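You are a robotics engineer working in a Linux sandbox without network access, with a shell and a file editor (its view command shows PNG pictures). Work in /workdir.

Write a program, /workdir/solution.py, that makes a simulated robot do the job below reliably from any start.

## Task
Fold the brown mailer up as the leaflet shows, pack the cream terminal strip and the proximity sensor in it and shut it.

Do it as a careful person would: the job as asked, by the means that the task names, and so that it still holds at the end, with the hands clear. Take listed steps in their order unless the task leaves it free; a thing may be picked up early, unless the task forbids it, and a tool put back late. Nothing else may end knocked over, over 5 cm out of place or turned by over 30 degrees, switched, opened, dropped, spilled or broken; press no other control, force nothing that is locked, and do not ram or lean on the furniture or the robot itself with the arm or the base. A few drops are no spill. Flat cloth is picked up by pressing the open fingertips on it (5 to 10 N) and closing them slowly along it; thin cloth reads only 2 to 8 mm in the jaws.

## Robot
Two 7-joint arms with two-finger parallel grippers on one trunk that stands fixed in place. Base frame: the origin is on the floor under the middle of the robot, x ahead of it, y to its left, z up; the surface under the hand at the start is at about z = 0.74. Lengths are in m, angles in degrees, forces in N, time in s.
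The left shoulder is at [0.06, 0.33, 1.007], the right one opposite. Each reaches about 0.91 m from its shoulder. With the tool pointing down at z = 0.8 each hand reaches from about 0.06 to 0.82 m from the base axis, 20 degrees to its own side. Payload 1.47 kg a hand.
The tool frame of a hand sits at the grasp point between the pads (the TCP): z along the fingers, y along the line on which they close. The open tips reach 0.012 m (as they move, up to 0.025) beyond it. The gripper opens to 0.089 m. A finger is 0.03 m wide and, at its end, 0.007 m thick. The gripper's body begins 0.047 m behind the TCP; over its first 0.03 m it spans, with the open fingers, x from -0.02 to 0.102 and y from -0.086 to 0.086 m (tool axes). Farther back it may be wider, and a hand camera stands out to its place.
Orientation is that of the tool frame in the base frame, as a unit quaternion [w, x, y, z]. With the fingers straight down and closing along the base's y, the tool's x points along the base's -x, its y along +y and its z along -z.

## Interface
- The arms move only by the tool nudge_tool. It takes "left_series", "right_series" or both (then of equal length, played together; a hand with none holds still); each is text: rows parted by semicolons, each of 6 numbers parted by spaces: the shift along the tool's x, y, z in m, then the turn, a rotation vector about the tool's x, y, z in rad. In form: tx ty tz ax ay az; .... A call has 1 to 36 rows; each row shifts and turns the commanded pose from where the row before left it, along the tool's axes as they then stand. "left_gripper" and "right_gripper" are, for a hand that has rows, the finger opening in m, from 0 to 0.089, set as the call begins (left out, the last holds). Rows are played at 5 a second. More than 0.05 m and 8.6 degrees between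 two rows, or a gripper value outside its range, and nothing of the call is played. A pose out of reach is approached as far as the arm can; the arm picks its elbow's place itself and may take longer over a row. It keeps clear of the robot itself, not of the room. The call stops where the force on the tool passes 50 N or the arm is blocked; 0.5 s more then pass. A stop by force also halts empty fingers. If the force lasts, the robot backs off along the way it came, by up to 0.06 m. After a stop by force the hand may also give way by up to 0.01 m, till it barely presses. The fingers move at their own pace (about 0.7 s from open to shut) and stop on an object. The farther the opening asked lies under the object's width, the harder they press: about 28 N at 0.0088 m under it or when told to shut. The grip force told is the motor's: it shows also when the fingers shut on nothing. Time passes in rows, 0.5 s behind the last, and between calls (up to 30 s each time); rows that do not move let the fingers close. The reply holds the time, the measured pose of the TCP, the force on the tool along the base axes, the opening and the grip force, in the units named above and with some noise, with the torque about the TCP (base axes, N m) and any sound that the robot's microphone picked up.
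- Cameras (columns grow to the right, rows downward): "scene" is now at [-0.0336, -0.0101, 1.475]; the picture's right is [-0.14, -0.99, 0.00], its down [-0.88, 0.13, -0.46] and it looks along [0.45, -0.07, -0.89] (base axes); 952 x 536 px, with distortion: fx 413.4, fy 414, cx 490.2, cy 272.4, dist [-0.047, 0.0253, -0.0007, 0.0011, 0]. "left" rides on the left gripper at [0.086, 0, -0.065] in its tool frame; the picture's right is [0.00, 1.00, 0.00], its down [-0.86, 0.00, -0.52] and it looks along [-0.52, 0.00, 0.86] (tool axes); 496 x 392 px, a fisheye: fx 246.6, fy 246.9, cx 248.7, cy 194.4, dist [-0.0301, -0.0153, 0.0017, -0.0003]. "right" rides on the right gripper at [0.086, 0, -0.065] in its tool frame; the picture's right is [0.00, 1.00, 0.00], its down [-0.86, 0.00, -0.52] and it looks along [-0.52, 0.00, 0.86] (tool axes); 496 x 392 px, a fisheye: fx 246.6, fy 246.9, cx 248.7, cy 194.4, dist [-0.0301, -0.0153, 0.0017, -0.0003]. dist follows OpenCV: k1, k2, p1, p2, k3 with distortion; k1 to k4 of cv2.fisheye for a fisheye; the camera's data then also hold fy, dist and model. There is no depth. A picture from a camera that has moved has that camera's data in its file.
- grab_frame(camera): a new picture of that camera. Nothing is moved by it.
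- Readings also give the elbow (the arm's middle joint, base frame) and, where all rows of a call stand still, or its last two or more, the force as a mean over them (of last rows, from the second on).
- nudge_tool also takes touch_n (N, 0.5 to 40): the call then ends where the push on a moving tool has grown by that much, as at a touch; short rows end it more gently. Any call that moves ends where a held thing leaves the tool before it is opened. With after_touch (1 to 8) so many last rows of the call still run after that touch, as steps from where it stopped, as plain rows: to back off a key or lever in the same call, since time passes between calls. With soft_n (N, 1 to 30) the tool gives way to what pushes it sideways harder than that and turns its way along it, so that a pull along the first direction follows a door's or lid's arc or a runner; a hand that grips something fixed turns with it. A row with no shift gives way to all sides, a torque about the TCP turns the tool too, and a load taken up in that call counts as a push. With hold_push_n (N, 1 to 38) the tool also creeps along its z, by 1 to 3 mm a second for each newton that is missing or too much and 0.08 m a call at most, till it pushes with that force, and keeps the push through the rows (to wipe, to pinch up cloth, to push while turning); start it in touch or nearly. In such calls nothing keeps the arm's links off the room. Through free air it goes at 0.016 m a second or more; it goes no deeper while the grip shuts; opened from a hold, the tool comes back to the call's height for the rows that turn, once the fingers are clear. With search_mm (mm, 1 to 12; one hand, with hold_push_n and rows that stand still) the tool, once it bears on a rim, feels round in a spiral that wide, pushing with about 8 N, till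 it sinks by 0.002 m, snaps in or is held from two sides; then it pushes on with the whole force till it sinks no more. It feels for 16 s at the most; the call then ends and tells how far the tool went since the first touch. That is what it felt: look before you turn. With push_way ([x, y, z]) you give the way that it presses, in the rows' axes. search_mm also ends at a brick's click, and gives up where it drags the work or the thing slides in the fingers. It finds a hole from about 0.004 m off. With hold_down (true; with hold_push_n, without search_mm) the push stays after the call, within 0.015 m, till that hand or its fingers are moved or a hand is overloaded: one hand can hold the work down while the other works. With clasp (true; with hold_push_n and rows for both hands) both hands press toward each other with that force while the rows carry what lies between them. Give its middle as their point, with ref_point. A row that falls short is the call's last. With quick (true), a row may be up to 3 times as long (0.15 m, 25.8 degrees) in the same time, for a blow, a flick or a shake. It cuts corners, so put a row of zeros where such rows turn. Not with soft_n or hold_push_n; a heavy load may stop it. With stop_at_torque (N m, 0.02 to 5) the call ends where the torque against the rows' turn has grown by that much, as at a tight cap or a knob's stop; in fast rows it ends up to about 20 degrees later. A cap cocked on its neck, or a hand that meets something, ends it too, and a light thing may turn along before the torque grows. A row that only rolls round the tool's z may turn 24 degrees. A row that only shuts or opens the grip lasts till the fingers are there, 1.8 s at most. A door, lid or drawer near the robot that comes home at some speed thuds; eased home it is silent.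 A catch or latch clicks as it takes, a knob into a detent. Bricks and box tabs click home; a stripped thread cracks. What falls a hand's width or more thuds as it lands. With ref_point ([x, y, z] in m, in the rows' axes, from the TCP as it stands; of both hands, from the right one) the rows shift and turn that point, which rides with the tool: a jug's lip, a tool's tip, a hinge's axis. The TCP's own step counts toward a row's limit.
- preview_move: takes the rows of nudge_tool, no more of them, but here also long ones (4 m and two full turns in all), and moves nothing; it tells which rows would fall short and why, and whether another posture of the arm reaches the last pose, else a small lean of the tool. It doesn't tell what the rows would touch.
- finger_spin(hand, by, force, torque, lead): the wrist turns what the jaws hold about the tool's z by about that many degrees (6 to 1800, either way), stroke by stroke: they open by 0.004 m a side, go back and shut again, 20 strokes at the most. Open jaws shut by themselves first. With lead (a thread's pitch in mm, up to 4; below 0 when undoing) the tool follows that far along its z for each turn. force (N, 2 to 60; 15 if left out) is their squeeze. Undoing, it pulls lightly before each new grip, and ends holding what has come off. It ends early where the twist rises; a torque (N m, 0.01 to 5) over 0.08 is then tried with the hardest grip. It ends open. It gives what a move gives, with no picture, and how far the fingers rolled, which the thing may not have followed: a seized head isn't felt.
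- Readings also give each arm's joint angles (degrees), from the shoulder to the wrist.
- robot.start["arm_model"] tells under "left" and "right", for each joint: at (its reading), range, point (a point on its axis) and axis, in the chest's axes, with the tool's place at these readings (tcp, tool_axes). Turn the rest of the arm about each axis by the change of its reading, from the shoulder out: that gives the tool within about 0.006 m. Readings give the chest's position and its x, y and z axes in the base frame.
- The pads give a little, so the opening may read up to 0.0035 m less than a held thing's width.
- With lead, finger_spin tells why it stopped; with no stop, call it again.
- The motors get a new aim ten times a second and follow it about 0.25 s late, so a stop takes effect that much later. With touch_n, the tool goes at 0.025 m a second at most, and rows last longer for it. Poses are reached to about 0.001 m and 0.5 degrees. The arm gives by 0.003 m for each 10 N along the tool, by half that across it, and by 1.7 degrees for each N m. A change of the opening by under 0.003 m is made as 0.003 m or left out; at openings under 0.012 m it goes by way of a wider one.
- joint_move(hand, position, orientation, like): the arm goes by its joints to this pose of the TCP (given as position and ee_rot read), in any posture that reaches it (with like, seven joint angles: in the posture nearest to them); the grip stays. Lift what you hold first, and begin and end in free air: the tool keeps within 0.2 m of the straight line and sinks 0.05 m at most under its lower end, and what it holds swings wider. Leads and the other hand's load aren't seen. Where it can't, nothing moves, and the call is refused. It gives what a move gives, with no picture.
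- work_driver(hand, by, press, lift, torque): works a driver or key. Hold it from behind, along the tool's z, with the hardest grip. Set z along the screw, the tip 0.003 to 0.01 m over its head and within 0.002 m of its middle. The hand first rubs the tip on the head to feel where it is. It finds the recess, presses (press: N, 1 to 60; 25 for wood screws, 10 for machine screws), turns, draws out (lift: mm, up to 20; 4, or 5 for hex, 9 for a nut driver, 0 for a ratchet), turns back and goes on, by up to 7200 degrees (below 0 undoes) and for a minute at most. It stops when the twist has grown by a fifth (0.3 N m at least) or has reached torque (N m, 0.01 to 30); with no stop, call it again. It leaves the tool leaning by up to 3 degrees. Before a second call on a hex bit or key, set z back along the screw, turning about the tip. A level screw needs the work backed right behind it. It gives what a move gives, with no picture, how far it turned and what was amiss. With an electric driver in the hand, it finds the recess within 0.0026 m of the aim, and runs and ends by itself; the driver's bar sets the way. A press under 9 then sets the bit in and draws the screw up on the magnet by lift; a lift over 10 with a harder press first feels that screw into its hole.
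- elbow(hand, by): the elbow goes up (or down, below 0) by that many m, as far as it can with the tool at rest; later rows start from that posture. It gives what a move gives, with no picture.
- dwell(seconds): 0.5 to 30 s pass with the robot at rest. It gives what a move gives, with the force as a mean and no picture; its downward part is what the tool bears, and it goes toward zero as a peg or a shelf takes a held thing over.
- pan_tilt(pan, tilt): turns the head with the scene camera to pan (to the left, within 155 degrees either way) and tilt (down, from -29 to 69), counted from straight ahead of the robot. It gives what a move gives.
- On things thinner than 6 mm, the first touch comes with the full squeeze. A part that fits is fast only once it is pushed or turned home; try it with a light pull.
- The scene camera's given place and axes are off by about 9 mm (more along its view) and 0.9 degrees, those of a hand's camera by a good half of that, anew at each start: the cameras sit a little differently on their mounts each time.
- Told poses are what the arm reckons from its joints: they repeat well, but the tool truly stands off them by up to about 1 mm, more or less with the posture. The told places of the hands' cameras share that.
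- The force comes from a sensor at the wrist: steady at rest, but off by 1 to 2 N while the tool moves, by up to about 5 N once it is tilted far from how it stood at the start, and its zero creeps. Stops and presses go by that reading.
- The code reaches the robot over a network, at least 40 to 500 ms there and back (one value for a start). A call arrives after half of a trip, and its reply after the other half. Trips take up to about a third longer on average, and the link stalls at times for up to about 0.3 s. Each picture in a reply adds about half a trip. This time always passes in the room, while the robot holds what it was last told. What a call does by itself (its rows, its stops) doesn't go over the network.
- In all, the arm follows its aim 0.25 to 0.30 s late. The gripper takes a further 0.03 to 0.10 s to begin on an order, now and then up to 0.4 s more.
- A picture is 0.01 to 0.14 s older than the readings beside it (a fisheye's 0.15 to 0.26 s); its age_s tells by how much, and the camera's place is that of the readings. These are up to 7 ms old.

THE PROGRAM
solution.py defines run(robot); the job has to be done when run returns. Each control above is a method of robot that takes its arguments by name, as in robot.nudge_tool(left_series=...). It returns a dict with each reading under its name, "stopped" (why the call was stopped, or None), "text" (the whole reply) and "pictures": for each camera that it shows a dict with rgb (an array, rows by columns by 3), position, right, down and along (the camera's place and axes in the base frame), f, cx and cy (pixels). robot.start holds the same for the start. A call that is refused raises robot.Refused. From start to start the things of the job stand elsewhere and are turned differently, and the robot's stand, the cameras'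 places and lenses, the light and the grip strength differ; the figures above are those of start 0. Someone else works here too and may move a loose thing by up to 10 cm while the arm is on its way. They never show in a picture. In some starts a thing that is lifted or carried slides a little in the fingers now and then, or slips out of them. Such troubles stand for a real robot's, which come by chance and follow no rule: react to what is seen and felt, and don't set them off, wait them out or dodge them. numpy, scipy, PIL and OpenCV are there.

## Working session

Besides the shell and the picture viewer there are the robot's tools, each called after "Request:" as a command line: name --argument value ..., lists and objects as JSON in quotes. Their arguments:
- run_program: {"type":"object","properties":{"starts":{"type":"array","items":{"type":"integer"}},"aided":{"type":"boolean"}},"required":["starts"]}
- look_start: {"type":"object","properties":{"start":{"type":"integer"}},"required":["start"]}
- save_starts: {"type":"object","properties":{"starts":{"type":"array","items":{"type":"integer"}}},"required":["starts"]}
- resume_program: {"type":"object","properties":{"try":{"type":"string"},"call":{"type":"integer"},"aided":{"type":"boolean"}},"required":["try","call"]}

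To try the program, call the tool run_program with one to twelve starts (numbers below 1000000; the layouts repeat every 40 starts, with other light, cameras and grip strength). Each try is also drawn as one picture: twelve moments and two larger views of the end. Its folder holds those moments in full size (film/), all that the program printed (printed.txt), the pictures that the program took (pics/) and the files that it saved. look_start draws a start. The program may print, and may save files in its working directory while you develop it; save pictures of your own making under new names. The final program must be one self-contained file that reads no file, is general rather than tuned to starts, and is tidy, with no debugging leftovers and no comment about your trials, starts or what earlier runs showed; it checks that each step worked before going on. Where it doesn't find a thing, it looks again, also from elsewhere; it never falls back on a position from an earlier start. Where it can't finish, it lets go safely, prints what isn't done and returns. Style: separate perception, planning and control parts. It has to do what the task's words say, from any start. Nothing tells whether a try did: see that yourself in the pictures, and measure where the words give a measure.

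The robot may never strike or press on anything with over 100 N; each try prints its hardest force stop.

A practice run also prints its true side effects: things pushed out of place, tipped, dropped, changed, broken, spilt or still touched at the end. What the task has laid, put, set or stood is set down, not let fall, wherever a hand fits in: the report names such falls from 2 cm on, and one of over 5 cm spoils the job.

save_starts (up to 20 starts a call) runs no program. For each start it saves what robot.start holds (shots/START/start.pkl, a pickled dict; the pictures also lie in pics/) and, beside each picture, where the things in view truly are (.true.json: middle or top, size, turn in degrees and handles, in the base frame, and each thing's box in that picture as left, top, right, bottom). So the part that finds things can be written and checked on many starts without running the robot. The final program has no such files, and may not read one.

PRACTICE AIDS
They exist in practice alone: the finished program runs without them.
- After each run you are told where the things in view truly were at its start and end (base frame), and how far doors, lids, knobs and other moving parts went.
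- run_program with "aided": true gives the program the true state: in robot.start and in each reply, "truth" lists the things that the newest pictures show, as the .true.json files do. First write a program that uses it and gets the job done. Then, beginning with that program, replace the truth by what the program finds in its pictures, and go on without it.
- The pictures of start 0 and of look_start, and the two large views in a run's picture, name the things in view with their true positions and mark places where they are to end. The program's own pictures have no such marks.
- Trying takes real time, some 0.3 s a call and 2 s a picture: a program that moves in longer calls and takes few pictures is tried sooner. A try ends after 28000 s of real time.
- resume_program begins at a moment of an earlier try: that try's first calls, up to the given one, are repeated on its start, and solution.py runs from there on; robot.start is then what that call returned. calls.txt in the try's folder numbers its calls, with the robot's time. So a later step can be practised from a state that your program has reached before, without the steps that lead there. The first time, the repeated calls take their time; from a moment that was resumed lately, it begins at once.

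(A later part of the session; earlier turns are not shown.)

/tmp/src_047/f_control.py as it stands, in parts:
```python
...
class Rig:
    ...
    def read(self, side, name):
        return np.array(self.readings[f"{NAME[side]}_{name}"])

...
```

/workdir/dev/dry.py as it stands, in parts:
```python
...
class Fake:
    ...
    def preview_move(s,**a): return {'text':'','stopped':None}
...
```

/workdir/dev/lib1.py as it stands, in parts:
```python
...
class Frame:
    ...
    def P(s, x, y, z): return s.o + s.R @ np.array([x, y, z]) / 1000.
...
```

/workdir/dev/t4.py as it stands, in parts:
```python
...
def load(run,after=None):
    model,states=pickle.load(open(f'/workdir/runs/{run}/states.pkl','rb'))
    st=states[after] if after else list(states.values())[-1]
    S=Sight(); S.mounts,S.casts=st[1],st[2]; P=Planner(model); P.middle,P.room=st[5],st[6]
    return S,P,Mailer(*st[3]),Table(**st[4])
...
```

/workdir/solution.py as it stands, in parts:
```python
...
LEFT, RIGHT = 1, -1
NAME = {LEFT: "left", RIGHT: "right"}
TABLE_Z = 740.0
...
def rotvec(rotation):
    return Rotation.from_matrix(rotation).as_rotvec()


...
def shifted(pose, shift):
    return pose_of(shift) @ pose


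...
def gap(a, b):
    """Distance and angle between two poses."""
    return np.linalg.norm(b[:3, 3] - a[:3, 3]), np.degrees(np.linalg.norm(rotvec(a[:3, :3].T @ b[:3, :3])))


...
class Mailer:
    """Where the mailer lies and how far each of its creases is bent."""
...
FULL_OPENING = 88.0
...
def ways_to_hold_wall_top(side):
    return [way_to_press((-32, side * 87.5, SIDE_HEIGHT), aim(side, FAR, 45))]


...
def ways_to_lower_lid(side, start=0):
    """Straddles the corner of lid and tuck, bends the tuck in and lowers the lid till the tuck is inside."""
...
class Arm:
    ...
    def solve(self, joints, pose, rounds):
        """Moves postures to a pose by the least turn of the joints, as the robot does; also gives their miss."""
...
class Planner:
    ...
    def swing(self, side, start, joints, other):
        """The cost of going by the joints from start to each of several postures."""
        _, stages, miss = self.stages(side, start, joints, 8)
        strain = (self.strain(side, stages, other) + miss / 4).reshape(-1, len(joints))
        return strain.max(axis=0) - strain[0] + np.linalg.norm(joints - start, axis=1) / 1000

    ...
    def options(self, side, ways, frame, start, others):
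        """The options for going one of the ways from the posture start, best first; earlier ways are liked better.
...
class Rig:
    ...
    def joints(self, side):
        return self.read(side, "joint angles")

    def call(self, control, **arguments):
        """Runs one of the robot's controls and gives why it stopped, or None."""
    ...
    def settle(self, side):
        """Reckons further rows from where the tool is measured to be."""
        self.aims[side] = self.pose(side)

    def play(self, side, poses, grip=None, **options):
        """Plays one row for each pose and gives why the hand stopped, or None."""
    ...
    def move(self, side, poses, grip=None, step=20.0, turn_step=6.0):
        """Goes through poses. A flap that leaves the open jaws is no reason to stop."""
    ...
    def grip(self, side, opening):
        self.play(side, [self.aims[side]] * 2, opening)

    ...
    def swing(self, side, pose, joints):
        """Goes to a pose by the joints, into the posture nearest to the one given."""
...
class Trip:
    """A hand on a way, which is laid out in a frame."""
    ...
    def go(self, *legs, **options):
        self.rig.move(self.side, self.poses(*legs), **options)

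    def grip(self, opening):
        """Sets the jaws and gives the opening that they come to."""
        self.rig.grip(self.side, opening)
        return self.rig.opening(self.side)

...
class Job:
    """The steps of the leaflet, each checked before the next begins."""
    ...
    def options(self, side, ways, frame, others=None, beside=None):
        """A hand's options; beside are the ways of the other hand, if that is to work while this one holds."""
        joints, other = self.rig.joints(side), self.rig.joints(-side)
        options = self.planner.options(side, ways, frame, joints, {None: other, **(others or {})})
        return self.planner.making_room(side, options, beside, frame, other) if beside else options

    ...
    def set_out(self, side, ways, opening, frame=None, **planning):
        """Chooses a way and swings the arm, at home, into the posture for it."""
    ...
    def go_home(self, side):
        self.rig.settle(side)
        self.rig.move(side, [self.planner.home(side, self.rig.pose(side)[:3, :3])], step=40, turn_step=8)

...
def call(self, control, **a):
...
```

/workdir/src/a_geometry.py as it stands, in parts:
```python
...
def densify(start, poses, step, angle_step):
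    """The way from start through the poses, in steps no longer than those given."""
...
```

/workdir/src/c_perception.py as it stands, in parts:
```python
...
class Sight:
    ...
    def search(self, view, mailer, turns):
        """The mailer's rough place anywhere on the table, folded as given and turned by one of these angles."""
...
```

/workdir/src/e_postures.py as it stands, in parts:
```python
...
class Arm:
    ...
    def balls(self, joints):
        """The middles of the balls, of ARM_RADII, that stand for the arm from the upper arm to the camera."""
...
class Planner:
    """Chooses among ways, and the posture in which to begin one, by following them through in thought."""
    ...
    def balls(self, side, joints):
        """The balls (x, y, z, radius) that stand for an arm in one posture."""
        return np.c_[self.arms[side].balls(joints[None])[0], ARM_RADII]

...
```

View /workdir/runs/049_start49/film/10_874s.png

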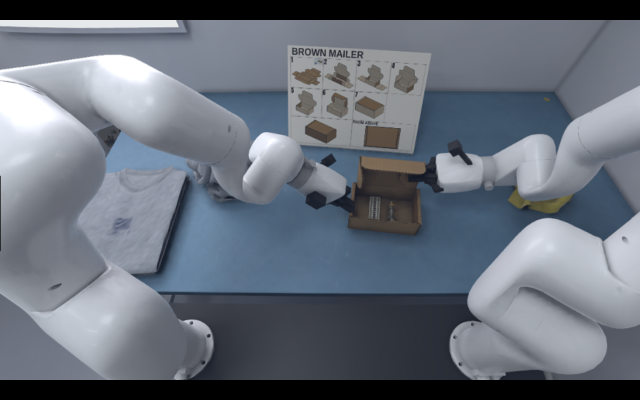

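```bash
cd /workdir; cat > /tmp/probe.py <<'E'

import pickle
def run(robot):
    job = Job(robot); rig, P = job.rig, job.planner
    for side in NAME:
        pose = rig.pose(side)
        rig.move(side, [shifted(pose, (0, 0, max(0, TABLE_Z + 300 - pose[2, 3])))], FULL_OPENING)
        job.go_home(side)
    out = []
    for side in (RIGHT, LEFT):
        job.mailer = Mailer(450, side * 100, side * 5); P.middle = side * 100
        for k in NAME: job.go_home(k)
        ways = ways_to_lower_lid(side)
        opts = job.options(side, ways, job.mailer.frame)
        used = []
        for o in opts[:12]:
            if o.cost > 25 or any(np.abs(o.at_home - u).max() < 25 for u in used) or len(used) > 2: continue
            used.append(o.at_home)
            try: job.swing(side, o.at_home)
            except Failed as f: print(f); continue
            rig.grip(side, 50)
            for x in (390, 420, 460):
                for y, yaw in ((0, 0), (0, 8), (80, 4), (150, 7), (200, 0)):
                    fr = Mailer(x, side * y, side * yaw).frame
                    w = o.way
                    poses = [fr @ p for p in w['approach'] + w['bend'][3::4] + w['lower']]
                    poses = poses[-36:]
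                    steps = [np.linalg.solve(a, b) for a, b in zip([rig.aims[side]] + poses, poses)]
                    rows = [" ".join(f"{v:.6f}" for v in (*s[:3, 3] / 1000, *rotvec(s[:3, :3]))) for s in steps]
                    r = robot.preview_move(**{NAME[side] + '_series': '; '.join(rows)})
                    out.append((side, (x, y, yaw), rig.joints(side), rig.joints(-side), rig.aims[side], poses, r['text']))
            pickle.dump(({k: robot.start[k] for k in ('arm_model', 'chest position', 'chest axes')}, out), open('probe.pkl', 'wb'))
    print(len(out))
E
cat src/[a-z]_*.py /tmp/probe.py > solution.py; python3 -m py_compile solution.py
```

```text
(no output)
```

Request:
run_program --starts '[49]' --aided true

```text
start 49: the program ran to its end; ended at 66 s after 113 calls; force stops 0; side effects: none; picture: runs/050_start49/film.png
truly, at the start (base frame, m): brown mailer middle [0.347, -0.18, 0.741], turned -106.0 degrees; cream terminal strip middle [0.372, 0.151, 0.748], turned -88.0 degrees; brown mailer inside top [0.351, -0.181, 0.743], turned -106.0 degrees; proximity sensor middle [0.363, -0.47, 0.752], turned -68.0 degrees; brown mailer left inner wall middle [0.4, 0.007, 0.741], turned to 0.0 degrees (shut 90.0, open 0.0); brown mailer left wall top middle [0.391, -0.026, 0.741], turned to 0.0 degrees (shut 90.0, open 0.0); brown mailer left back ear middle [0.462, -0.093, 0.741], turned to 0.0 degrees (shut 90.0, open 0.0); brown mailer left outer wall middle [0.381, -0.059, 0.741], turned to -0.0 degrees (shut 90.0, open 0.0); brown mailer left lid wing middle [0.544, -0.126, 0.741], turned to 0.0 degrees (shut 90.0, open 0.0); brown mailer left front ear middle [0.295, -0.045, 0.741], turned to -0.0 degrees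 (shut 90.0, open 0.0); brown mailer back wall middle [0.432, -0.204, 0.741], turned to -0.0 degrees (shut 90.0, open 0.0); brown mailer lid middle [0.515, -0.228, 0.741], turned to -0.0 degrees (shut 90.0, open 0.0); yellow cloth middle [0.516, -0.63, 0.757], its own corners [[0.617, -0.604, 0.748], [0.596, -0.685, 0.741], [0.464, -0.665, 0.741], [0.467, -0.529, 0.741]], 29% lying open; mailer leaflet middle [0.768, -0.072, 0.873], turned -96.0 degrees; brown mailer front wall middle [0.263, -0.155, 0.741], turned to 0.0 degrees (shut 90.0, open 0.0); brown mailer right inner wall middle [0.294, -0.366, 0.741], turned to 0.0 degrees (shut 90.0, open 0.0)
truly, at the end (base frame, m): brown mailer middle [0.347, -0.18, 0.741], turned -106.0 degrees; cream terminal strip middle [0.372, 0.151, 0.748], turned -88.0 degrees; brown mailer inside top [0.351, -0.181, 0.743], turned -106.0 degrees; proximity sensor middle [0.363, -0.47, 0.752], turned -68.0 degrees; brown mailer right back ear middle [0.399, -0.314, 0.741], turned to 0.0 degrees (shut 90.0, open 0.0); brown mailer right outer wall middle [0.313, -0.3, 0.741], turned to -0.0 degrees (shut 90.0, open 0.0); brown mailer right wall top middle [0.303, -0.333, 0.741], turned to 0.0 degrees (shut 90.0, open 0.0); grey t-shirt middle [0.557, 0.317, 0.784], its own corners (two of the hem, then the upper outer ends) [[0.566, 0.223, 0.744], [0.538, 0.327, 0.742], [0.686, 0.236, 0.752], [0.498, 0.248, 0.741]], the middle of its top edge [0.59, 0.427, 0.744], 12% lying open; brown mailer right lid wing middle [0.486, -0.329, 0.741], turned to 0.0 degrees (shut 90.0, open 0.0); brown mailer back wall middle [0.432, -0.204, 0.741], turned to -0.0 degrees (shut 90.0, open 0.0); folded grey t-shirt middle [0.404, 0.581, 0.769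], turned -89.0 degrees; brown mailer right inner wall middle [0.294, -0.366, 0.741], turned to 0.0 degrees (shut 90.0, open 0.0); brown mailer lid middle [0.515, -0.228, 0.741], turned to -0.0 degrees (shut 90.0, open 0.0); brown mailer right front ear middle [0.232, -0.266, 0.741], turned to -0.0 degrees (shut 90.0, open 0.0); folded grey t-shirt middle [0.409, 0.587, 0.75], turned -91.0 degrees; brown mailer front wall middle [0.263, -0.155, 0.741], turned to 0.0 degrees (shut 90.0, open 0.0)
truly, parts that move: brown mailer left inner wall turns from 90 (shut) to 0 (open) degrees: 0 at the start, 0 to 0 on the way, 0 at the end; brown mailer left wall top turns from 90 (shut) to 0 (open) degrees: 0 at the start, 0 to 0 on the way, 0 at the end; brown mailer left back ear turns from 90 (shut) to 0 (open) degrees: 0 at the start, 0 to 0 on the way, 0 at the end; brown mailer left outer wall turns from 90 (shut) to 0 (open) degrees: -0 at the start, -0 to -0 on the way, -0 at the end; brown mailer left lid wing turns from 90 (shut) to 0 (open) degrees: 0 at the start, 0 to 0 on the way, 0 at the end; brown mailer left front ear turns from 90 (shut) to 0 (open) degrees: -0 at the start, -0 to -0 on the way, -0 at the end; brown mailer back wall turns from 90 (shut) to 0 (open) degrees: -0 at the start, -0 to -0 on the way, -0 at the end; brown mailer lid turns from 90 (shut) to 0 (open) degrees: -0 at the start, -0 to -0 on the way, -0 at the end
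90
```

```bash
cd /workdir; cat > /tmp/b2.py <<'E'
exec(open('/workdir/dev/dry.py').read())
import re
model,out=pickle.load(open('runs/050_start49/probe.pkl','rb'))
P=Planner(model)
last=None
for side,place,q0,oq,aim0,poses,text in out:
    if last is None or (q0!=last).any(): print('--',side,q0)
    last=q0
    q=q0[None]; pose=aim0; Q=[]
    for p in poses:
        for pp in densify(pose,[p],20,5): q,_=P.arms[side].solve(q,pp,4)
        Q.append(q[0]); pose=p
    m=re.search(r'\(row (\d+): ([^;]*);',text)
    def feat(q):
        b=P.balls(side,q); d=np.linalg.norm(b[2:,None,:3]-P.body[:,:3],axis=2)-b[2:,3:]-P.body[:,3]
        i,j=np.unravel_index(d.argmin(),d.shape)
        return 'q%s body %.0f ball%d %s'%(q.round(),d.min(),i+2,'head' if P.body[j,1]==0 else 'post')
    if m: r=int(m.group(1)); print(place,'row',r,'/',len(poses),m.group(2)[-22:],feat(Q[r-1]))
    else: print(place,'   ok',feat(Q[-1]))
E
python3 /tmp/b2.py
```

```text
-- -1 [-77.  -33.1  48.8 118.3  19.3  94.   59.6]
(390, 0, 0)    ok q[-25. -76.  95. 148.  80.  39. 102.] body -14 ball4 head
(390, 0, 8)    ok q[-26. -82.  94. 145.  74.  47. 115.] body -29 ball4 head
(390, 80, 4)    ok q[-20. -75.  94. 160.  83.  38.  98.] body 19 ball4 head
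(390, 150, 7)    ok q[-17. -73.  93. 169.  87.  36.  93.] body 42 ball3 head
(390, 200, 0)    ok q[-18. -61.  87. 175. 102.  26.  64.] body 41 ball6 post
(420, 0, 0)    ok q[-33. -69.  97. 145.  78.  32.  98.] body -35 ball3 head
(420, 0, 8)    ok q[-33. -76.  96. 142.  72.  40. 112.] body -41 ball3 head
(420, 80, 4)    ok q[-29. -66.  95. 156.  83.  29.  92.] body -12 ball3 head
(420, 150, 7)    ok q[-28. -61.  93. 164.  88.  24.  84.] body 2 ball3 head
(420, 200, 0)    ok q[-31. -46.  85. 167. 108.  14.  45.] body 42 ball3 head
(460, 0, 0)    ok q[-43. -61. 101. 141.  76.  24.  93.] body -41 ball3 head
(460, 0, 8)    ok q[-42. -69.  98. 138.  70.  33. 109.] body -54 ball3 head
(460, 80, 4)    ok q[-42. -54.  99. 151.  80.  17.  86.] body -8 ball3 head
(460, 150, 7)    ok q[-43. -42.  97. 157.  86.   7.  74.] body 38 ball3 head
(460, 200, 0)    ok q[ -5.  -4.  45. 168.  55. -25.  73.] body 71 ball5 post
-- -1 [-40.5 -20.7  23.2 118.9   5.4  90.   75.1]
(390, 0, 0)    ok q[-28. -32.  88. 156.  -7.   8. 162.] body 60 ball3 head
(390, 0, 8)    ok q[-29. -31.  90. 151. -14.  17. 175.] body 56 ball3 head
(390, 80, 4)    ok q[-18. -38.  84. 166.  27.   6. 136.] body 64 ball3 head
(390, 150, 7)    ok q[-12. -39.  77. 175.  40.   3. 124.] body 42 ball5 post
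(390, 200, 0)    ok q[  1. -26.  55. 181.  51. -12.  96.] body 12 ball6 post
(420, 0, 0)    ok q[-20.   2.  70. 146. -77.  30. 175.] body 160 ball2 post
(420, 0, 8)    ok q[  3.   4.  51. 143. -71.  38. 175.] body 160 ball2 post
(420, 80, 4)    ok q[-28. -33.  84. 164.  11.   1. 143.] body 75 ball3 head
(420, 150, 7)    ok q[-23. -33.  77. 172.  26.  -2. 127.] body 55 ball5 post
(420, 200, 0)    ok q[ -9. -19.  54. 178.  40. -17.  95.] body 27 ball5 post
(460, 0, 0)    ok q[ 10.   6.  36. 141. -80.  29. 175.] body 160 ball2 post
(460, 0, 8)    ok q[ 22.   7.  28. 138. -73.  36. 175.] body 160 ball2 post
(460, 80, 4)    ok q[-44. -28.  84. 158. -25.  -1. 165.] body 111 ball2 head
(460, 150, 7)    ok q[-40. -28.  80. 167.   5.  -6. 137.] body 76 ball5 post
(460, 200, 0)    ok q[-32. -15.  65. 173.  24. -19. 101.] body 52 ball5 post
-- -1 [ 56.2 -35.4 -50.8 117.7 -23.7  96.5 108. ]
(390, 0, 0)    ok q[ 77.  -2. -23. 149. -75.  32. 175.] body 152 ball5 post
(390, 0, 8)    ok q[ 82.   0. -24. 146. -66.  37. 175.] body 160 ball2 post
(390, 80, 4)    ok q[ 36. -13.  10. 160. -76.  26. 175.] body 104 ball5 post
(390, 150, 7)    ok q[ 11. -25.  23. 170. -74.  15. 175.] body 61 ball5 post
(390, 200, 0)    ok q[  42.  -33.  -31.  175. -101.   23.  175.] body 38 ball5 post
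(420, 0, 0)    ok q[ 97.   1. -47. 146. -75.  28. 175.] body 160 ball2 post
(420, 0, 8)    ok q[108.   4. -55. 143. -65.  32. 175.] body 160 ball2 post
(420, 80, 4)    ok q[ 54.  -9. -12. 156. -82.  27. 175.] body 123 ball5 post
(420, 150, 7)    ok q[ 35. -17.  -6. 164. -87.  23. 175.] body 88 ball5 post
(420, 200, 0)    ok q[  55.  -29.  -44.  169. -106.   25.  175.] body 66 ball5 post
(460, 0, 0)    ok q[128.  29. -81. 148. -19.   4. 163.] body 97 ball2 head
(460, 0, 8)    ok q[128.  29. -79. 144. -23.  12. 175.] body 91 ball3 head
(460, 80, 4)    ok q[ 75.  -4. -39. 150. -85.  25. 175.] body 147 ball5 post
(460, 150, 7)    ok q[ 54. -11. -29. 157. -93.  24. 175.] body 118 ball5 post
(460, 200, 0)    ok q[  66.  -22.  -57.  161. -110.   23.  175.] body 101 ball5 post
-- 1 [-77.  -32.7  48.9 118.   19.1  94.2  59.9]
(390, 0, 0)    ok q[-25. -76.  95. 148.  79.  38. 102.] body -13 ball4 head
(390, 0, 8)    ok q[-26. -82.  94. 145.  74.  46. 115.] body -28 ball4 head
(390, 80, 4)    ok q[-20. -75.  94. 159.  83.  38.  98.] body 20 ball4 head
(390, 150, 7)    ok q[-17. -73.  93. 169.  87.  35.  93.] body 42 ball3 head
(390, 200, 0)    ok q[-18. -60.  87. 175. 102.  25.  64.] body 42 ball6 post
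(420, 0, 0)    ok q[-33. -69.  97. 145.  78.  31.  98.] body -35 ball3 head
(420, 0, 8)    ok q[-33. -76.  96. 142.  72.  40. 112.] body -41 ball3 head
(420, 80, 4)    ok q[-29. -66.  95. 156.  83.  28.  93.] body -12 ball3 head
(420, 150, 7)    ok q[-28. -61.  93. 164.  88.  24.  84.] body 2 ball3 head
(420, 200, 0)    ok q[-31. -45.  85. 167. 109.  14.  44.] body 44 ball3 head
(460, 0, 0)    ok q[-43. -61. 101. 141.  76.  24.  94.] body -39 ball3 head
(460, 0, 8)    ok q[-42. -69.  99. 138.  70.  33. 109.] body -53 ball3 head
(460, 80, 4)    ok q[-42. -53.  99. 151.  80.  17.  86.] body -5 ball3 head
(460, 150, 7)    ok q[-44. -41.  97. 157.  85.   6.  75.] body 42 ball3 head
(460, 200, 0)    ok q[ -5.  -4.  45. 168.  56. -25.  72.] body 71 ball5 post
-- 1 [-40.1 -20.8  22.7 119.1   5.5  90.   75.2]
(390, 0, 0)    ok q[-28. -32.  88. 156.  -8.   8. 163.] body 61 ball3 head
(390, 0, 8)    ok q[-29. -31.  90. 151. -14.  17. 175.] body 56 ball3 head
(390, 80, 4)    ok q[-18. -38.  84. 166.  27.   6. 136.] body 64 ball3 head
(390, 150, 7)    ok q[-12. -39.  77. 175.  39.   3. 124.] body 42 ball5 post
(390, 200, 0)    ok q[  1. -26.  55. 181.  50. -12.  96.] body 12 ball6 post
(420, 0, 0)    ok q[-18.   2.  69. 146. -77.  30. 175.] body 160 ball2 post
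(420, 0, 8)    ok q[  4.   4.  51. 143. -71.  38. 175.] body 160 ball2 post
(420, 80, 4)    ok q[-28. -33.  84. 164.  10.   1. 144.] body 76 ball3 head
(420, 150, 7)    ok q[-23. -33.  77. 172.  26.  -2. 128.] body 55 ball5 post
(420, 200, 0)    ok q[-10. -19.  54. 178.  39. -17.  96.] body 27 ball5 post
(460, 0, 0)    ok q[ 10.   6.  35. 141. -80.  29. 175.] body 160 ball2 post
(460, 0, 8)    ok q[ 22.   7.  27. 138. -73.  35. 175.] body 160 ball2 post
(460, 80, 4)    ok q[-44. -28.  84. 158. -26.  -1. 166.] body 112 ball2 head
(460, 150, 7)    ok q[-40. -28.  79. 167.   4.  -6. 138.] body 76 ball5 post
(460, 200, 0)    ok q[-32. -15.  65. 173.  23. -19. 101.] body 52 ball5 post
-- 1 [ 56.2 -35.5 -50.6 117.8 -23.9  96.6 108. ]
(390, 0, 0)    ok q[ 78.  -2. -23. 149. -75.  32. 175.] body 152 ball5 post
(390, 0, 8)    ok q[ 83.   0. -24. 146. -66.  37. 175.] body 160 ball2 post
(390, 80, 4)    ok q[ 36. -13.  10. 160. -76.  26. 175.] body 104 ball5 post
(390, 150, 7)    ok q[ 11. -25.  23. 170. -74.  15. 175.] body 61 ball5 post
(390, 200, 0)    ok q[  42.  -33.  -31.  175. -101.   23.  175.] body 38 ball5 post
(420, 0, 0)    ok q[ 97.   1. -47. 146. -75.  28. 175.] body 160 ball2 post
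(420, 0, 8)    ok q[109.   5. -55. 143. -65.  32. 175.] body 160 ball2 post
(420, 80, 4)    ok q[ 54.  -9. -12. 156. -82.  27. 175.] body 123 ball5 post
(420, 150, 7)    ok q[ 35. -17.  -6. 164. -87.  23. 175.] body 88 ball5 post
(420, 200, 0)    ok q[  55.  -29.  -44.  169. -106.   25.  175.] body 66 ball5 post
(460, 0, 0)    ok q[128.  29. -81. 148. -19.   4. 163.] body 97 ball3 head
(460, 0, 8)    ok q[128.  29. -78. 144. -23.  13. 175.] body 91 ball3 head
(460, 80, 4)    ok q[ 75.  -4. -39. 150. -85.  25. 175.] body 147 ball5 post
(460, 150, 7)    ok q[ 54. -11. -29. 157. -93.  24. 175.] body 118 ball5 post
(460, 200, 0)    ok q[  66.  -22.  -57.  161. -110.   23.  175.] body 101 ball5 post
```

```bash
cd /workdir; python3 - <<'E'
import pickle,collections
model,out=pickle.load(open('runs/050_start49/probe.pkl','rb'))
print(collections.Counter(o[-1][:250] for o in out))
E
```

```text
Counter({'every row is in reach': 90})
```

```bash
cd /workdir; cat > /tmp/probe.py <<'E'

import pickle
np.set_printoptions(suppress=True, precision=0, linewidth=200)
def run(robot):
    job = Job(robot); rig, P = job.rig, job.planner
    for side in NAME:
        pose = rig.pose(side)
        rig.move(side, [shifted(pose, (0, 0, max(0, TABLE_Z + 300 - pose[2, 3])))], FULL_OPENING)
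        job.go_home(side)
    rig.call("pan_tilt", pan=0, tilt=58)
    side = RIGHT
    job.mailer = Mailer(418.8, -147.6, -7); P.middle = -150; P.room = (-740, 700)
    for k in NAME: job.go_home(k)
    def prev(poses):
        steps = [np.linalg.solve(a, b) for a, b in zip([rig.aims[side]] + poses, poses)]
        rows = [" ".join(f"{v:.6f}" for v in (*s[:3, 3] / 1000, *rotvec(s[:3, :3]))) for s in steps]
        return robot.preview_move(**{NAME[side] + '_series': '; '.join(rows)})['text'][:200]
    out = open('out.txt', 'w')
    for held in (0, 1):
        if held:
            t = job.set_out(LEFT, ways_to_hold_wall_top(LEFT), 0); t.go('approach'); print('left', rig.joints(LEFT), file=out)
        for q0 in ([-88., -20., 51., 112., 10., 89., 56.], [-55., -20., 33., 116., 7., 89., 69.]):
            job.swing(side, np.array(q0)); rig.grip(side, 50)
            trip = Trip(rig, side, ways_to_lower_lid(side)[0], job.mailer.frame)
            print('from', rig.joints(side), prev((trip.poses('approach') + trip.poses('bend')[3::4] + trip.poses('lower'))[-36:]), file=out)
            trip.go('approach'); trip.go('bend', step=8)
            print('bent', rig.joints(side), prev(trip.poses('lower')), file=out)
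            L = trip.poses('lower')
            for i in range(0, len(L), 4):
                q = rig.joints(side)[None]
                for p in L[i:i + 4]: q, _ = P.arms[side].solve(q, p, 4)
                try: rig.move(side, L[i:i + 4], step=8)
                except Failed as f: print(f, file=out)
                print(i, rig.joints(side), q[0], [l for l in rig.readings['text'].splitlines() if 'reach' in l], file=out)
            rig.settle(side); rig.move(side, [shifted(rig.aims[side], (0, 0, 60))]); job.go_home(side)
    out.close()
E
cat src/[a-z]_*.py /tmp/probe.py > solution.py; python3 -m py_compile solution.py
```

```text
(no output)
```

Request:
run_program --starts '[49]'

```text
start 49: the program ran to its end; ended at 147 s after 72 calls; force stops 0; side effects: none; picture: runs/051_start49/film.png
truly, at the start (base frame, m): brown mailer middle [0.347, -0.18, 0.741], turned -106.0 degrees; cream terminal strip middle [0.372, 0.151, 0.748], turned -88.0 degrees; brown mailer inside top [0.351, -0.181, 0.743], turned -106.0 degrees; proximity sensor middle [0.363, -0.47, 0.752], turned -68.0 degrees; brown mailer left inner wall middle [0.4, 0.007, 0.741], turned to 0.0 degrees (shut 90.0, open 0.0); brown mailer left wall top middle [0.391, -0.026, 0.741], turned to 0.0 degrees (shut 90.0, open 0.0); brown mailer left back ear middle [0.462, -0.093, 0.741], turned to 0.0 degrees (shut 90.0, open 0.0); brown mailer left outer wall middle [0.381, -0.059, 0.741], turned to -0.0 degrees (shut 90.0, open 0.0); brown mailer left lid wing middle [0.544, -0.126, 0.741], turned to 0.0 degrees (shut 90.0, open 0.0); brown mailer left front ear middle [0.295, -0.045, 0.741], turned to -0.0 degrees (shut 90.0, open 0.0); brown mailer back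 wall middle [0.432, -0.204, 0.741], turned to -0.0 degrees (shut 90.0, open 0.0); brown mailer lid middle [0.515, -0.228, 0.741], turned to -0.0 degrees (shut 90.0, open 0.0); yellow cloth middle [0.516, -0.63, 0.757], its own corners [[0.617, -0.604, 0.748], [0.596, -0.685, 0.741], [0.464, -0.665, 0.741], [0.467, -0.529, 0.741]], 29% lying open; mailer leaflet middle [0.768, -0.072, 0.873], turned -96.0 degrees; brown mailer front wall middle [0.263, -0.155, 0.741], turned to 0.0 degrees (shut 90.0, open 0.0); brown mailer right inner wall middle [0.294, -0.366, 0.741], turned to 0.0 degrees (shut 90.0, open 0.0)
truly, at the end (base frame, m): brown mailer middle [0.347, -0.18, 0.741], turned -106.0 degrees; cream terminal strip middle [0.372, 0.151, 0.748], turned -88.0 degrees; brown mailer inside top [0.351, -0.181, 0.743], turned -106.0 degrees; proximity sensor middle [0.363, -0.47, 0.752], turned -68.0 degrees; brown mailer left wall top middle [0.391, -0.026, 0.741], turned to 0.0 degrees (shut 90.0, open 0.0); brown mailer left outer wall middle [0.381, -0.059, 0.741], turned to -0.0 degrees (shut 90.0, open 0.0); brown mailer left inner wall middle [0.4, 0.007, 0.741], turned to 0.0 degrees (shut 90.0, open 0.0); brown mailer left back ear middle [0.462, -0.093, 0.741], turned to 0.0 degrees (shut 90.0, open 0.0); brown mailer left front ear middle [0.295, -0.045, 0.741], turned to -0.0 degrees (shut 90.0, open 0.0); brown mailer back wall middle [0.432, -0.204, 0.741], turned to -0.0 degrees (shut 90.0, open 0.0); brown mailer left lid wing middle [0.544, -0.126, 0.741], turned to 0.0 degrees (shut 90.0, open 0.0); brown mailer front wall middle [0.263, -0.155, 0.741], turned to 0.0 degrees (shut 90.0, open 0.0); brown mailer lid middle [0.515, -0.228, 0.741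], turned to -0.0 degrees (shut 90.0, open 0.0); brown mailer right outer wall middle [0.313, -0.3, 0.741], turned to -0.0 degrees (shut 90.0, open 0.0); brown mailer right back ear middle [0.399, -0.314, 0.741], turned to 0.0 degrees (shut 90.0, open 0.0); brown mailer right front ear middle [0.232, -0.266, 0.741], turned to -0.0 degrees (shut 90.0, open 0.0)
truly, parts that move: brown mailer left inner wall turns from 90 (shut) to 0 (open) degrees: 0 at the start, 0 to 0 on the way, 0 at the end; brown mailer left wall top turns from 90 (shut) to 0 (open) degrees: 0 at the start, 0 to 0 on the way, 0 at the end; brown mailer left back ear turns from 90 (shut) to 0 (open) degrees: 0 at the start, 0 to 0 on the way, 0 at the end; brown mailer left outer wall turns from 90 (shut) to 0 (open) degrees: -0 at the start, -0 to -0 on the way, -0 at the end; brown mailer left lid wing turns from 90 (shut) to 0 (open) degrees: 0 at the start, 0 to 0 on the way, 0 at the end; brown mailer left front ear turns from 90 (shut) to 0 (open) degrees: -0 at the start, -0 to -0 on the way, -0 at the end; brown mailer back wall turns from 90 (shut) to 0 (open) degrees: -0 at the start, -0 to -0 on the way, -0 at the end; brown mailer lid turns from 90 (shut) to 0 (open) degrees: -0 at the start, -0 to -0 on the way, -0 at the end
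```

```bash
cd /workdir; cat runs/051_start49/out.txt | cut -c1-300
```

```text
from [-84. -18.  48. 112.   8.  89.  58.] every row is in reach
bent [-104.  -36.  106.  105.   36.   93.   87.] right hand would fall short: row 25, 26 (row 25: joint 3, 7 at its end (1 is at the shoulder); short by 0.006 m and 3.0 degrees; another posture of the arm reaches the last pose)
0 [-87. -31.  95. 118.  34.  80.  89.] [-87. -31.  95. 118.  35.  80.  89.] []
4 [-68. -33.  81. 129.  37.  69.  89.] [-68. -32.  81. 129.  37.  69.  90.] []
8 [-54. -40.  73. 139.  43.  61.  88.] [-54. -39.  73. 139.  43.  61.  88.] []
12 [-44. -46.  71. 148.  50.  51.  87.] [-44. -46.  71. 148.  51.  51.  87.] []
16 [-35. -50.  74. 156.  59.  41.  88.] [-36. -50.  74. 156.  59.  41.  87.] []
20 [-24. -37.  73. 165.  48.  16. 103.] [-30. -52.  81. 162.  69.  29.  88.] []
24 [-19. -30.  56. 171. -25.   1. 161.] [-26. -35.  86. 169.  52.   0. 108.] []
from [-52. -20.  31. 116.   6.  89.  70.] every row is in reach
bent [-35.  24.  57. 108.  -7.  81. 123.] every row is in reach
0 [-41.  10.  61. 120.  -2.  70. 119.] [-41.  11.  62. 120.  -2.  69. 119.] []
4 [-45.  -8.  65. 131.  12.  59. 109.] [-43.  -7.  63. 131.  11.  59. 110.] []
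8 [-37. -21.  60. 141.  23.  50. 103.] [-38. -21.  61. 141.  23.  50. 104.] []
12 [-30. -29.  58. 151.  30.  40. 102.] [-30. -29.  59. 150.  29.  40. 103.] []
16 [-24. -33.  61. 159.  35.  28. 104.] [-24. -33.  62. 159.  35.  28. 104.] []
20 [-21. -34.  69. 166.  39.  14. 108.] [-21. -34.  69. 166.  39.  13. 109.] []
24 [-21. -30.  56. 170. -43.  -0. 176.] [-24. -34.  83. 170.  42.  -1. 116.] []
left [ 28.  12.   9. 134.  78.  37. -38.]
from [-84. -19.  48. 112.   9.  89.  58.] every row is in reach
bent [-105.  -36.  107.  105.   36.   93.   87.] right hand would fall short: row 24 (row 24: the arm would meet the robot's body; short by 0.004 m and 2.0 degrees; another posture of the arm reaches the last pose)
0 [-86. -31.  95. 118.  35.  80.  89.] [-87. -31.  95. 118.  34.  80.  89.] []
4 [-67. -32.  81. 130.  37.  69.  89.] [-68. -33.  81. 129.  37.  70.  89.] []
8 [-54. -39.  73. 139.  43.  60.  88.] [-54. -39.  73. 139.  43.  60.  88.] []
12 [-43. -45.  70. 148.  50.  51.  87.] [-44. -45.  71. 148.  50.  51.  87.] []
16 [-36. -49.  73. 156.  58.  40.  88.] [-36. -50.  73. 156.  58.  40.  88.] []
20 [-23. -36.  72. 165.  47.  15. 103.] [-30. -51.  81. 162.  69.  28.  88.] []
24 [-23. -31.  57. 171. -42.  -2. 176.] [-25. -35.  85. 169.  51.  -0. 110.] []
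from [-52. -20.  31. 116.   6.  89.  70.] every row is in reach
bent [-34.  24.  57. 108.  -7.  81. 124.] every row is in reach
0 [-41.  10.  62. 120.  -2.  70. 119.] [-41.  11.  62. 120.  -2.  69. 119.] []
4 [-42.  -7.  63. 131.  11.  59. 110.] [-43.  -7.  63. 131.  11.  59. 110.] []
8 [-37. -21.  60. 141.  23.  50. 103.] [-36. -20.  59. 141.  21.  50. 105.] []
12 [-30. -29.  58. 150.  30.  40. 102.] [-30. -29.  59. 150.  30.  40. 102.] []
16 [-24. -33.  61. 159.  35.  28. 104.] [-24. -33.  62. 159.  35.  28. 104.] []
20 [-21. -34.  69. 166.  40.  14. 108.] [-21. -34.  70. 165.  40.  13. 108.] []
24 [-22. -32.  58. 171. -38.  -1. 173.] [-24. -34.  83. 170.  43.  -1. 116.] []
```

```bash
cd /workdir; cat > /tmp/probe.py <<'E'

import pickle
np.set_printoptions(suppress=True, precision=0, linewidth=200)
def run(robot):
    job = Job(robot); rig, P = job.rig, job.planner
    for side in NAME:
        pose = rig.pose(side)
        rig.move(side, [shifted(pose, (0, 0, max(0, TABLE_Z + 300 - pose[2, 3])))], FULL_OPENING)
        job.go_home(side)
    rig.call("pan_tilt", pan=0, tilt=58)
    side = RIGHT
    job.mailer = Mailer(418.8, -147.6, -7); P.middle = -150; P.room = (-740, 700)
    for k in NAME: job.go_home(k)
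    out = open('out.txt', 'w')
    t = job.set_out(LEFT, ways_to_hold_wall_top(LEFT), 0); t.go('approach'); print('left', rig.joints(LEFT), file=out)
    n = 0
    for place in ((418.8, -147.6, -7), (415, -150, -7), (410, -160, -7), (405, -140, -7), (425, -150, -9), (400, -170, -7), (418, -148, -7), (412, -130, -5), (395, -180, -7)):
            job.swing(side, np.array([-92., -20., 53., 112., 10., 89., 54.])); rig.grip(side, 50)
            trip = Trip(rig, side, ways_to_lower_lid(side)[0], Mailer(*place).frame)
            trip.go('approach'); trip.go('bend', step=8)
            way = densify(rig.aims[side], trip.poses('lower'), 8, 6)
            plan = [(0, .05, -.1), (.05, 0, -.1), (-.05, 0, .1)][n % 3]
            for k, e in enumerate(plan + (0,)):
                st = rig.play(side, way)
                print(place, st, rig.joints(side), [l for l in rig.readings['text'].splitlines() if 'reach' in l], file=out)
                if not st: break
                if k == 0: n += 1
                if e:
                    p0 = rig.pose(side); e0 = rig.read(side, 'elbow')
                    try: print('  elbow', e, rig.call('elbow', hand='right', by=e), rig.joints(side), 1000 * (rig.read(side, 'elbow') - e0), gap(p0, rig.pose(side)), rig.readings['text'].splitlines()[:2], file=out)
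                    except Failed as f: print(f, file=out)
                    rig.settle(side)
                nearest = int(np.argmin([sum(gap(rig.aims[side], pose)) for pose in way]))
                way = densify(rig.aims[side], way[nearest:], 9, 7)
            rig.settle(side); rig.move(side, [shifted(rig.aims[side], (0, 0, 60))]); job.go_home(side)
    out.close()
E
cat src/[a-z]_*.py /tmp/probe.py > solution.py; python3 -m py_compile solution.py
```

```text
(no output)
```

Request:
run_program --starts '[49]' --aided true

```text
start 49: the program ran to its end; ended at 274 s after 106 calls; force stops 0; side effects: none; picture: runs/052_start49/film.png
truly, at the start (base frame, m): brown mailer middle [0.347, -0.18, 0.741], turned -106.0 degrees; cream terminal strip middle [0.372, 0.151, 0.748], turned -88.0 degrees; brown mailer inside top [0.351, -0.181, 0.743], turned -106.0 degrees; proximity sensor middle [0.363, -0.47, 0.752], turned -68.0 degrees; brown mailer left inner wall middle [0.4, 0.007, 0.741], turned to 0.0 degrees (shut 90.0, open 0.0); brown mailer left wall top middle [0.391, -0.026, 0.741], turned to 0.0 degrees (shut 90.0, open 0.0); brown mailer left back ear middle [0.462, -0.093, 0.741], turned to 0.0 degrees (shut 90.0, open 0.0); brown mailer left outer wall middle [0.381, -0.059, 0.741], turned to -0.0 degrees (shut 90.0, open 0.0); brown mailer left lid wing middle [0.544, -0.126, 0.741], turned to 0.0 degrees (shut 90.0, open 0.0); brown mailer left front ear middle [0.295, -0.045, 0.741], turned to -0.0 degrees (shut 90.0, open 0.0); brown mailer back wall middle [0.432, -0.204, 0.741], turned to -0.0 degrees (shut 90.0, open 0.0); brown mailer lid middle [0.515, -0.228, 0.741], turned to -0.0 degrees (shut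 90.0, open 0.0); yellow cloth middle [0.516, -0.63, 0.757], its own corners [[0.617, -0.604, 0.748], [0.596, -0.685, 0.741], [0.464, -0.665, 0.741], [0.467, -0.529, 0.741]], 29% lying open; mailer leaflet middle [0.768, -0.072, 0.873], turned -96.0 degrees; brown mailer front wall middle [0.263, -0.155, 0.741], turned to 0.0 degrees (shut 90.0, open 0.0); brown mailer right inner wall middle [0.294, -0.366, 0.741], turned to 0.0 degrees (shut 90.0, open 0.0)
truly, at the end (base frame, m): brown mailer middle [0.347, -0.18, 0.741], turned -106.0 degrees; cream terminal strip middle [0.372, 0.151, 0.748], turned -88.0 degrees; brown mailer inside top [0.351, -0.181, 0.743], turned -106.0 degrees; proximity sensor middle [0.363, -0.47, 0.752], turned -68.0 degrees; brown mailer left wall top middle [0.391, -0.026, 0.741], turned to 0.0 degrees (shut 90.0, open 0.0); brown mailer left outer wall middle [0.381, -0.059, 0.741], turned to -0.0 degrees (shut 90.0, open 0.0); brown mailer left inner wall middle [0.4, 0.007, 0.741], turned to 0.0 degrees (shut 90.0, open 0.0); brown mailer left back ear middle [0.462, -0.093, 0.741], turned to 0.0 degrees (shut 90.0, open 0.0); brown mailer left front ear middle [0.295, -0.045, 0.741], turned to -0.0 degrees (shut 90.0, open 0.0); brown mailer back wall middle [0.432, -0.204, 0.741], turned to -0.0 degrees (shut 90.0, open 0.0); brown mailer left lid wing middle [0.544, -0.126, 0.741], turned to 0.0 degrees (shut 90.0, open 0.0); brown mailer front wall middle [0.263, -0.155, 0.741], turned to 0.0 degrees (shut 90.0, open 0.0); brown mailer lid middle [0.515, -0.228, 0.741], turned to -0.0 degrees (shut 90.0, open 0.0); brown mailer right outer wall middle [0.313, -0.3, 0.741], turned to -0.0 degrees (shut 90.0, open 0.0); brown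 mailer right back ear middle [0.399, -0.314, 0.741], turned to 0.0 degrees (shut 90.0, open 0.0); brown mailer right front ear middle [0.232, -0.266, 0.741], turned to -0.0 degrees (shut 90.0, open 0.0)
truly, parts that move: brown mailer left inner wall turns from 90 (shut) to 0 (open) degrees: 0 at the start, 0 to 0 on the way, 0 at the end; brown mailer left wall top turns from 90 (shut) to 0 (open) degrees: 0 at the start, 0 to 0 on the way, 0 at the end; brown mailer left back ear turns from 90 (shut) to 0 (open) degrees: 0 at the start, 0 to 0 on the way, 0 at the end; brown mailer left outer wall turns from 90 (shut) to 0 (open) degrees: -0 at the start, -0 to -0 on the way, -0 at the end; brown mailer left lid wing turns from 90 (shut) to 0 (open) degrees: 0 at the start, 0 to 0 on the way, 0 at the end; brown mailer left front ear turns from 90 (shut) to 0 (open) degrees: -0 at the start, -0 to -0 on the way, -0 at the end; brown mailer back wall turns from 90 (shut) to 0 (open) degrees: -0 at the start, -0 to -0 on the way, -0 at the end; brown mailer lid turns from 90 (shut) to 0 (open) degrees: -0 at the start, -0 to -0 on the way, -0 at the end
```

```bash
cd /workdir; cat runs/052_start49/out.txt | cut -c1-400
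```

```text
left [ 28.  12.   9. 133.  78.  37. -37.]
(418.8, -147.6, -7) the pose is out of reach [-32. -55.  80. 160.  69.  34.  87.] ["right hand out of reach, approached as far as the arm can: row 24 (row 24: the arm would meet the robot's body; short by 0.003 m and 2.0 degrees)"]
(418.8, -147.6, -7) None [-19. -30.  56. 171. -28.   1. 164.] []
(415, -150, -7) the pose is out of reach [-23. -38.  74. 165.  49.  15. 102.] ["right hand out of reach, approached as far as the arm can: row 25 (row 25: the arm would meet the robot's body; short by 0.004 m and 2.0 degrees)"]
  elbow 0.05 None [  1. -22.  30. 167. -34.  12. 161.] [ 64. -88.  47.] (np.float64(0.5830951894845067), np.float64(0.16176635134331108)) ['time_s: 70.7', 'left_position: [0.3996, -0.04, 0.8405]']
(415, -150, -7) None [-19. -31.  55. 171. -36.   0. 171.] []
(410, -160, -7) the pose is out of reach [-149.   21.  175.  166.  -58.   20.  175.] ['right hand out of reach, approached as far as the arm can: row 25 (row 25: joint 3, 7 at its end (1 is at the shoulder); short by 0.005 m and 2.0 degrees)']
  elbow -0.05 None [-149.   21.  175.  166.  -58.   20.  175.] [0. 0. 0.] (np.float64(0.4242640687119044), np.float64(0.0)) ['time_s: 98.2', 'left_position: [0.3997, -0.04, 0.8405]']
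(410, -160, -7) the pose is out of reach [-150.   22.  175.  166.  -58.   20.  176.] ['right hand out of reach, approached as far as the arm can: row 2 (row 2: joint 3, 7 at its end (1 is at the shoulder); short by 0.005 m and 2.0 degrees)']
(410, -160, -7) the pose is out of reach [-149.   21.  175.  166.  -57.   20.  175.] ['right hand out of reach, approached as far as the arm can: row 2 (row 2: joint 3, 7 at its end (1 is at the shoulder); short by 0.004 m and 2.0 degrees)']
  elbow 0.1 None [-149.   21.  175.  166.  -58.   20.  175.] [0. 0. 0.] (np.float64(0.0), np.float64(0.0)) ['time_s: 101.8', 'left_position: [0.3996, -0.04, 0.8404]']
(410, -160, -7) the pose is out of reach [-149.   22.  175.  166.  -57.   20.  175.] ['right hand out of reach, approached as far as the arm can: row 2 (row 2: joint 3, 7 at its end (1 is at the shoulder); short by 0.005 m and 2.0 degrees)']
(405, -140, -7) None [-15. -32.  56. 172. -30.   3. 169.] []
(425, -150, -9) the pose is out of reach [-33. -55.  82. 160.  70.  32.  88.] ["right hand out of reach, approached as far as the arm can: row 25 (row 25: the arm would meet the robot's body; short by 0.004 m and 2.0 degrees)"]
(425, -150, -9) the pose is out of reach [-33. -57.  83. 160.  72.  34.  87.] ["right hand out of reach, approached as far as the arm can: row 2 (row 2: the arm would meet the robot's body; short by 0.004 m and 2.0 degrees)"]
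  elbow 0.05 None [-33. -57.  83. 160.  72.  34.  87.] [0. 0. 0.] (np.float64(0.0), np.float64(0.15278613852482534)) ['time_s: 156.1', 'left_position: [0.3996, -0.04, 0.8404]']
(425, -150, -9) the pose is out of reach [-33. -58.  83. 160.  72.  34.  88.] ["right hand out of reach, approached as far as the arm can: row 2 (row 2: the arm would meet the robot's body; short by 0.004 m and 2.0 degrees)"]
  elbow -0.1 None [-36. -78.  85. 159.  84.  52.  84.] [-25.  33. -97.] (np.float64(0.3464101615138378), np.float64(0.0)) ['time_s: 158.7', 'left_position: [0.3996, -0.04, 0.8404]']
(425, -150, -9) the pose is out of reach [-36. -78.  84. 159.  84.  52.  83.] ["right hand out of reach, approached as far as the arm can: row 2 (row 2: the arm would meet the robot's body; short by 0.004 m and 2.0 degrees)"]
(400, -170, -7) the pose is out of reach [-151.   25.  176.  169.  -59.   20.  176.] ['right hand out of reach, approached as far as the arm can: row 25 (row 25: joint 3, 7 at its end (1 is at the shoulder); short by 0.004 m and 2.0 degrees)']
  elbow 0.05 None [-151.   25.  176.  169.  -59.   20.  176.] [0. 0. 0.] (np.float64(0.6000000000000038), np.float64(0.0)) ['time_s: 184.9', 'left_position: [0.3996, -0.04, 0.8405]']
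(400, -170, -7) the pose is out of reach [-151.   25.  175.  169.  -59.   19.  175.] ['right hand out of reach, approached as far as the arm can: row 2 (row 2: joint 3, 7 at its end (1 is at the shoulder); short by 0.003 m and 2.0 degrees)']
(400, -170, -7) the pose is out of reach [-150.   25.  175.  169.  -58.   20.  174.] ['right hand out of reach, approached as far as the arm can: row 2 (row 2: joint 3, 7 at its end (1 is at the shoulder); short by 0.004 m and 2.0 degrees)']
  elbow -0.1 None [-150.   25.  175.  169.  -58.   20.  174.] [0. 0. 0.] (np.float64(0.0), np.float64(0.0)) ['time_s: 188.4', 'left_position: [0.3997, -0.04, 0.8404]']
(400, -170, -7) the pose is out of reach [-151.   25.  176.  169.  -59.   20.  176.] ['right hand out of reach, approached as far as the arm can: row 2 (row 2: joint 3, 7 at its end (1 is at the shoulder); short by 0.004 m and 2.0 degrees)']
(418, -148, -7) the pose is out of reach [-32. -56.  80. 160.  70.  35.  86.] ["right hand out of reach, approached as far as the arm can: row 24 (row 24: the arm would meet the robot's body; short by 0.004 m and 2.0 degrees)"]
  elbow -0.05 None [-34. -66.  81. 159.  76.  44.  83.] [-15.  22. -45.] (np.float64(0.37416573867738806), np.float64(0.0)) ['time_s: 214.9', 'left_position: [0.3997, -0.0401, 0.8404]']
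(418, -148, -7) the pose is out of reach [-34. -66.  81. 160.  76.  44.  83.] ["right hand out of reach, approached as far as the arm can: row 2 (row 2: the arm would meet the robot's body; short by 0.003 m and 2.0 degrees)"]
(418, -148, -7) the pose is out of reach [-34. -66.  82. 159.  77.  44.  82.] ["right hand out of reach, approached as far as the arm can: row 2 (row 2: the arm would meet the robot's body; short by 0.004 m and 2.0 degrees)"]
  elbow 0.1 None [-33. -62.  81. 160.  75.  41.  84.] [ 5. -7. 16.] (np.float64(0.20000000000001705), np.float64(0.0)) ['time_s: 218.5', 'left_position: [0.3997, -0.04, 0.8404]']
(418, -148, -7) the pose is out of reach [-33. -62.  81. 160.  75.  41.  83.] ["right hand out of reach, approached as far as the arm can: row 2 (row 2: the arm would meet the robot's body; short by 0.004 m and 2.0 degrees)"]
(412, -130, -5) the pose is out of reach [-30. -58.  82. 160.  72.  36.  87.] ["right hand out of reach, approached as far as the arm can: row 25 (row 25: the arm would meet the robot's body; short by 0.004 m and 2.0 degrees)"]
(412, -130, -5) the pose is out of reach [-30. -58.  82. 160.  72.  36.  87.] ["right hand out of reach, approached as far as the arm can: row 2 (row 2: the arm would meet the robot's body; short by 0.004 m and 2.0 degrees)"]
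  elbow 0.05 None [-30. -58.  82. 160.  72.  36.  87.] [0. 0. 0.] (np.float64(0.0), np.float64(0.11304752760218499)) ['time_s: 244.2', 'left_position: [0.3996, -0.04, 0.8404]']
(412, -130, -5) the pose is out of reach [-30. -58.  82. 160.  72.  36.  87.] ["right hand out of reach, approached as far as the arm can: row 2 (row 2: the arm would meet the robot's body; short by 0.004 m and 2.0 degrees)"]
  elbow -0.1 None [-33. -75.  83. 159.  82.  51.  83.] [-22.  28. -77.] (np.float64(0.10000000000002274), np.float64(0.0)) ['time_s: 246.7', 'left_position: [0.3997, -0.04, 0.8404]']
(412, -130, -5) the pose is out of reach [-32. -76.  84. 159.  83.  51.  82.] ["right hand out of reach, approached as far as the arm can: row 2 (row 2: the arm would meet the robot's body; short by 0.004 m and 2.0 degrees)"]
(395, -180, -7) None [-152.   28.  175.  172.  -60.   19.  175.] ['right hand out of reach, approached as far as the arm can: row 26 (row 26: joint 3, 7 at its end (1 is at the shoulder); short by 0.004 m and 2.0 degrees)']
```

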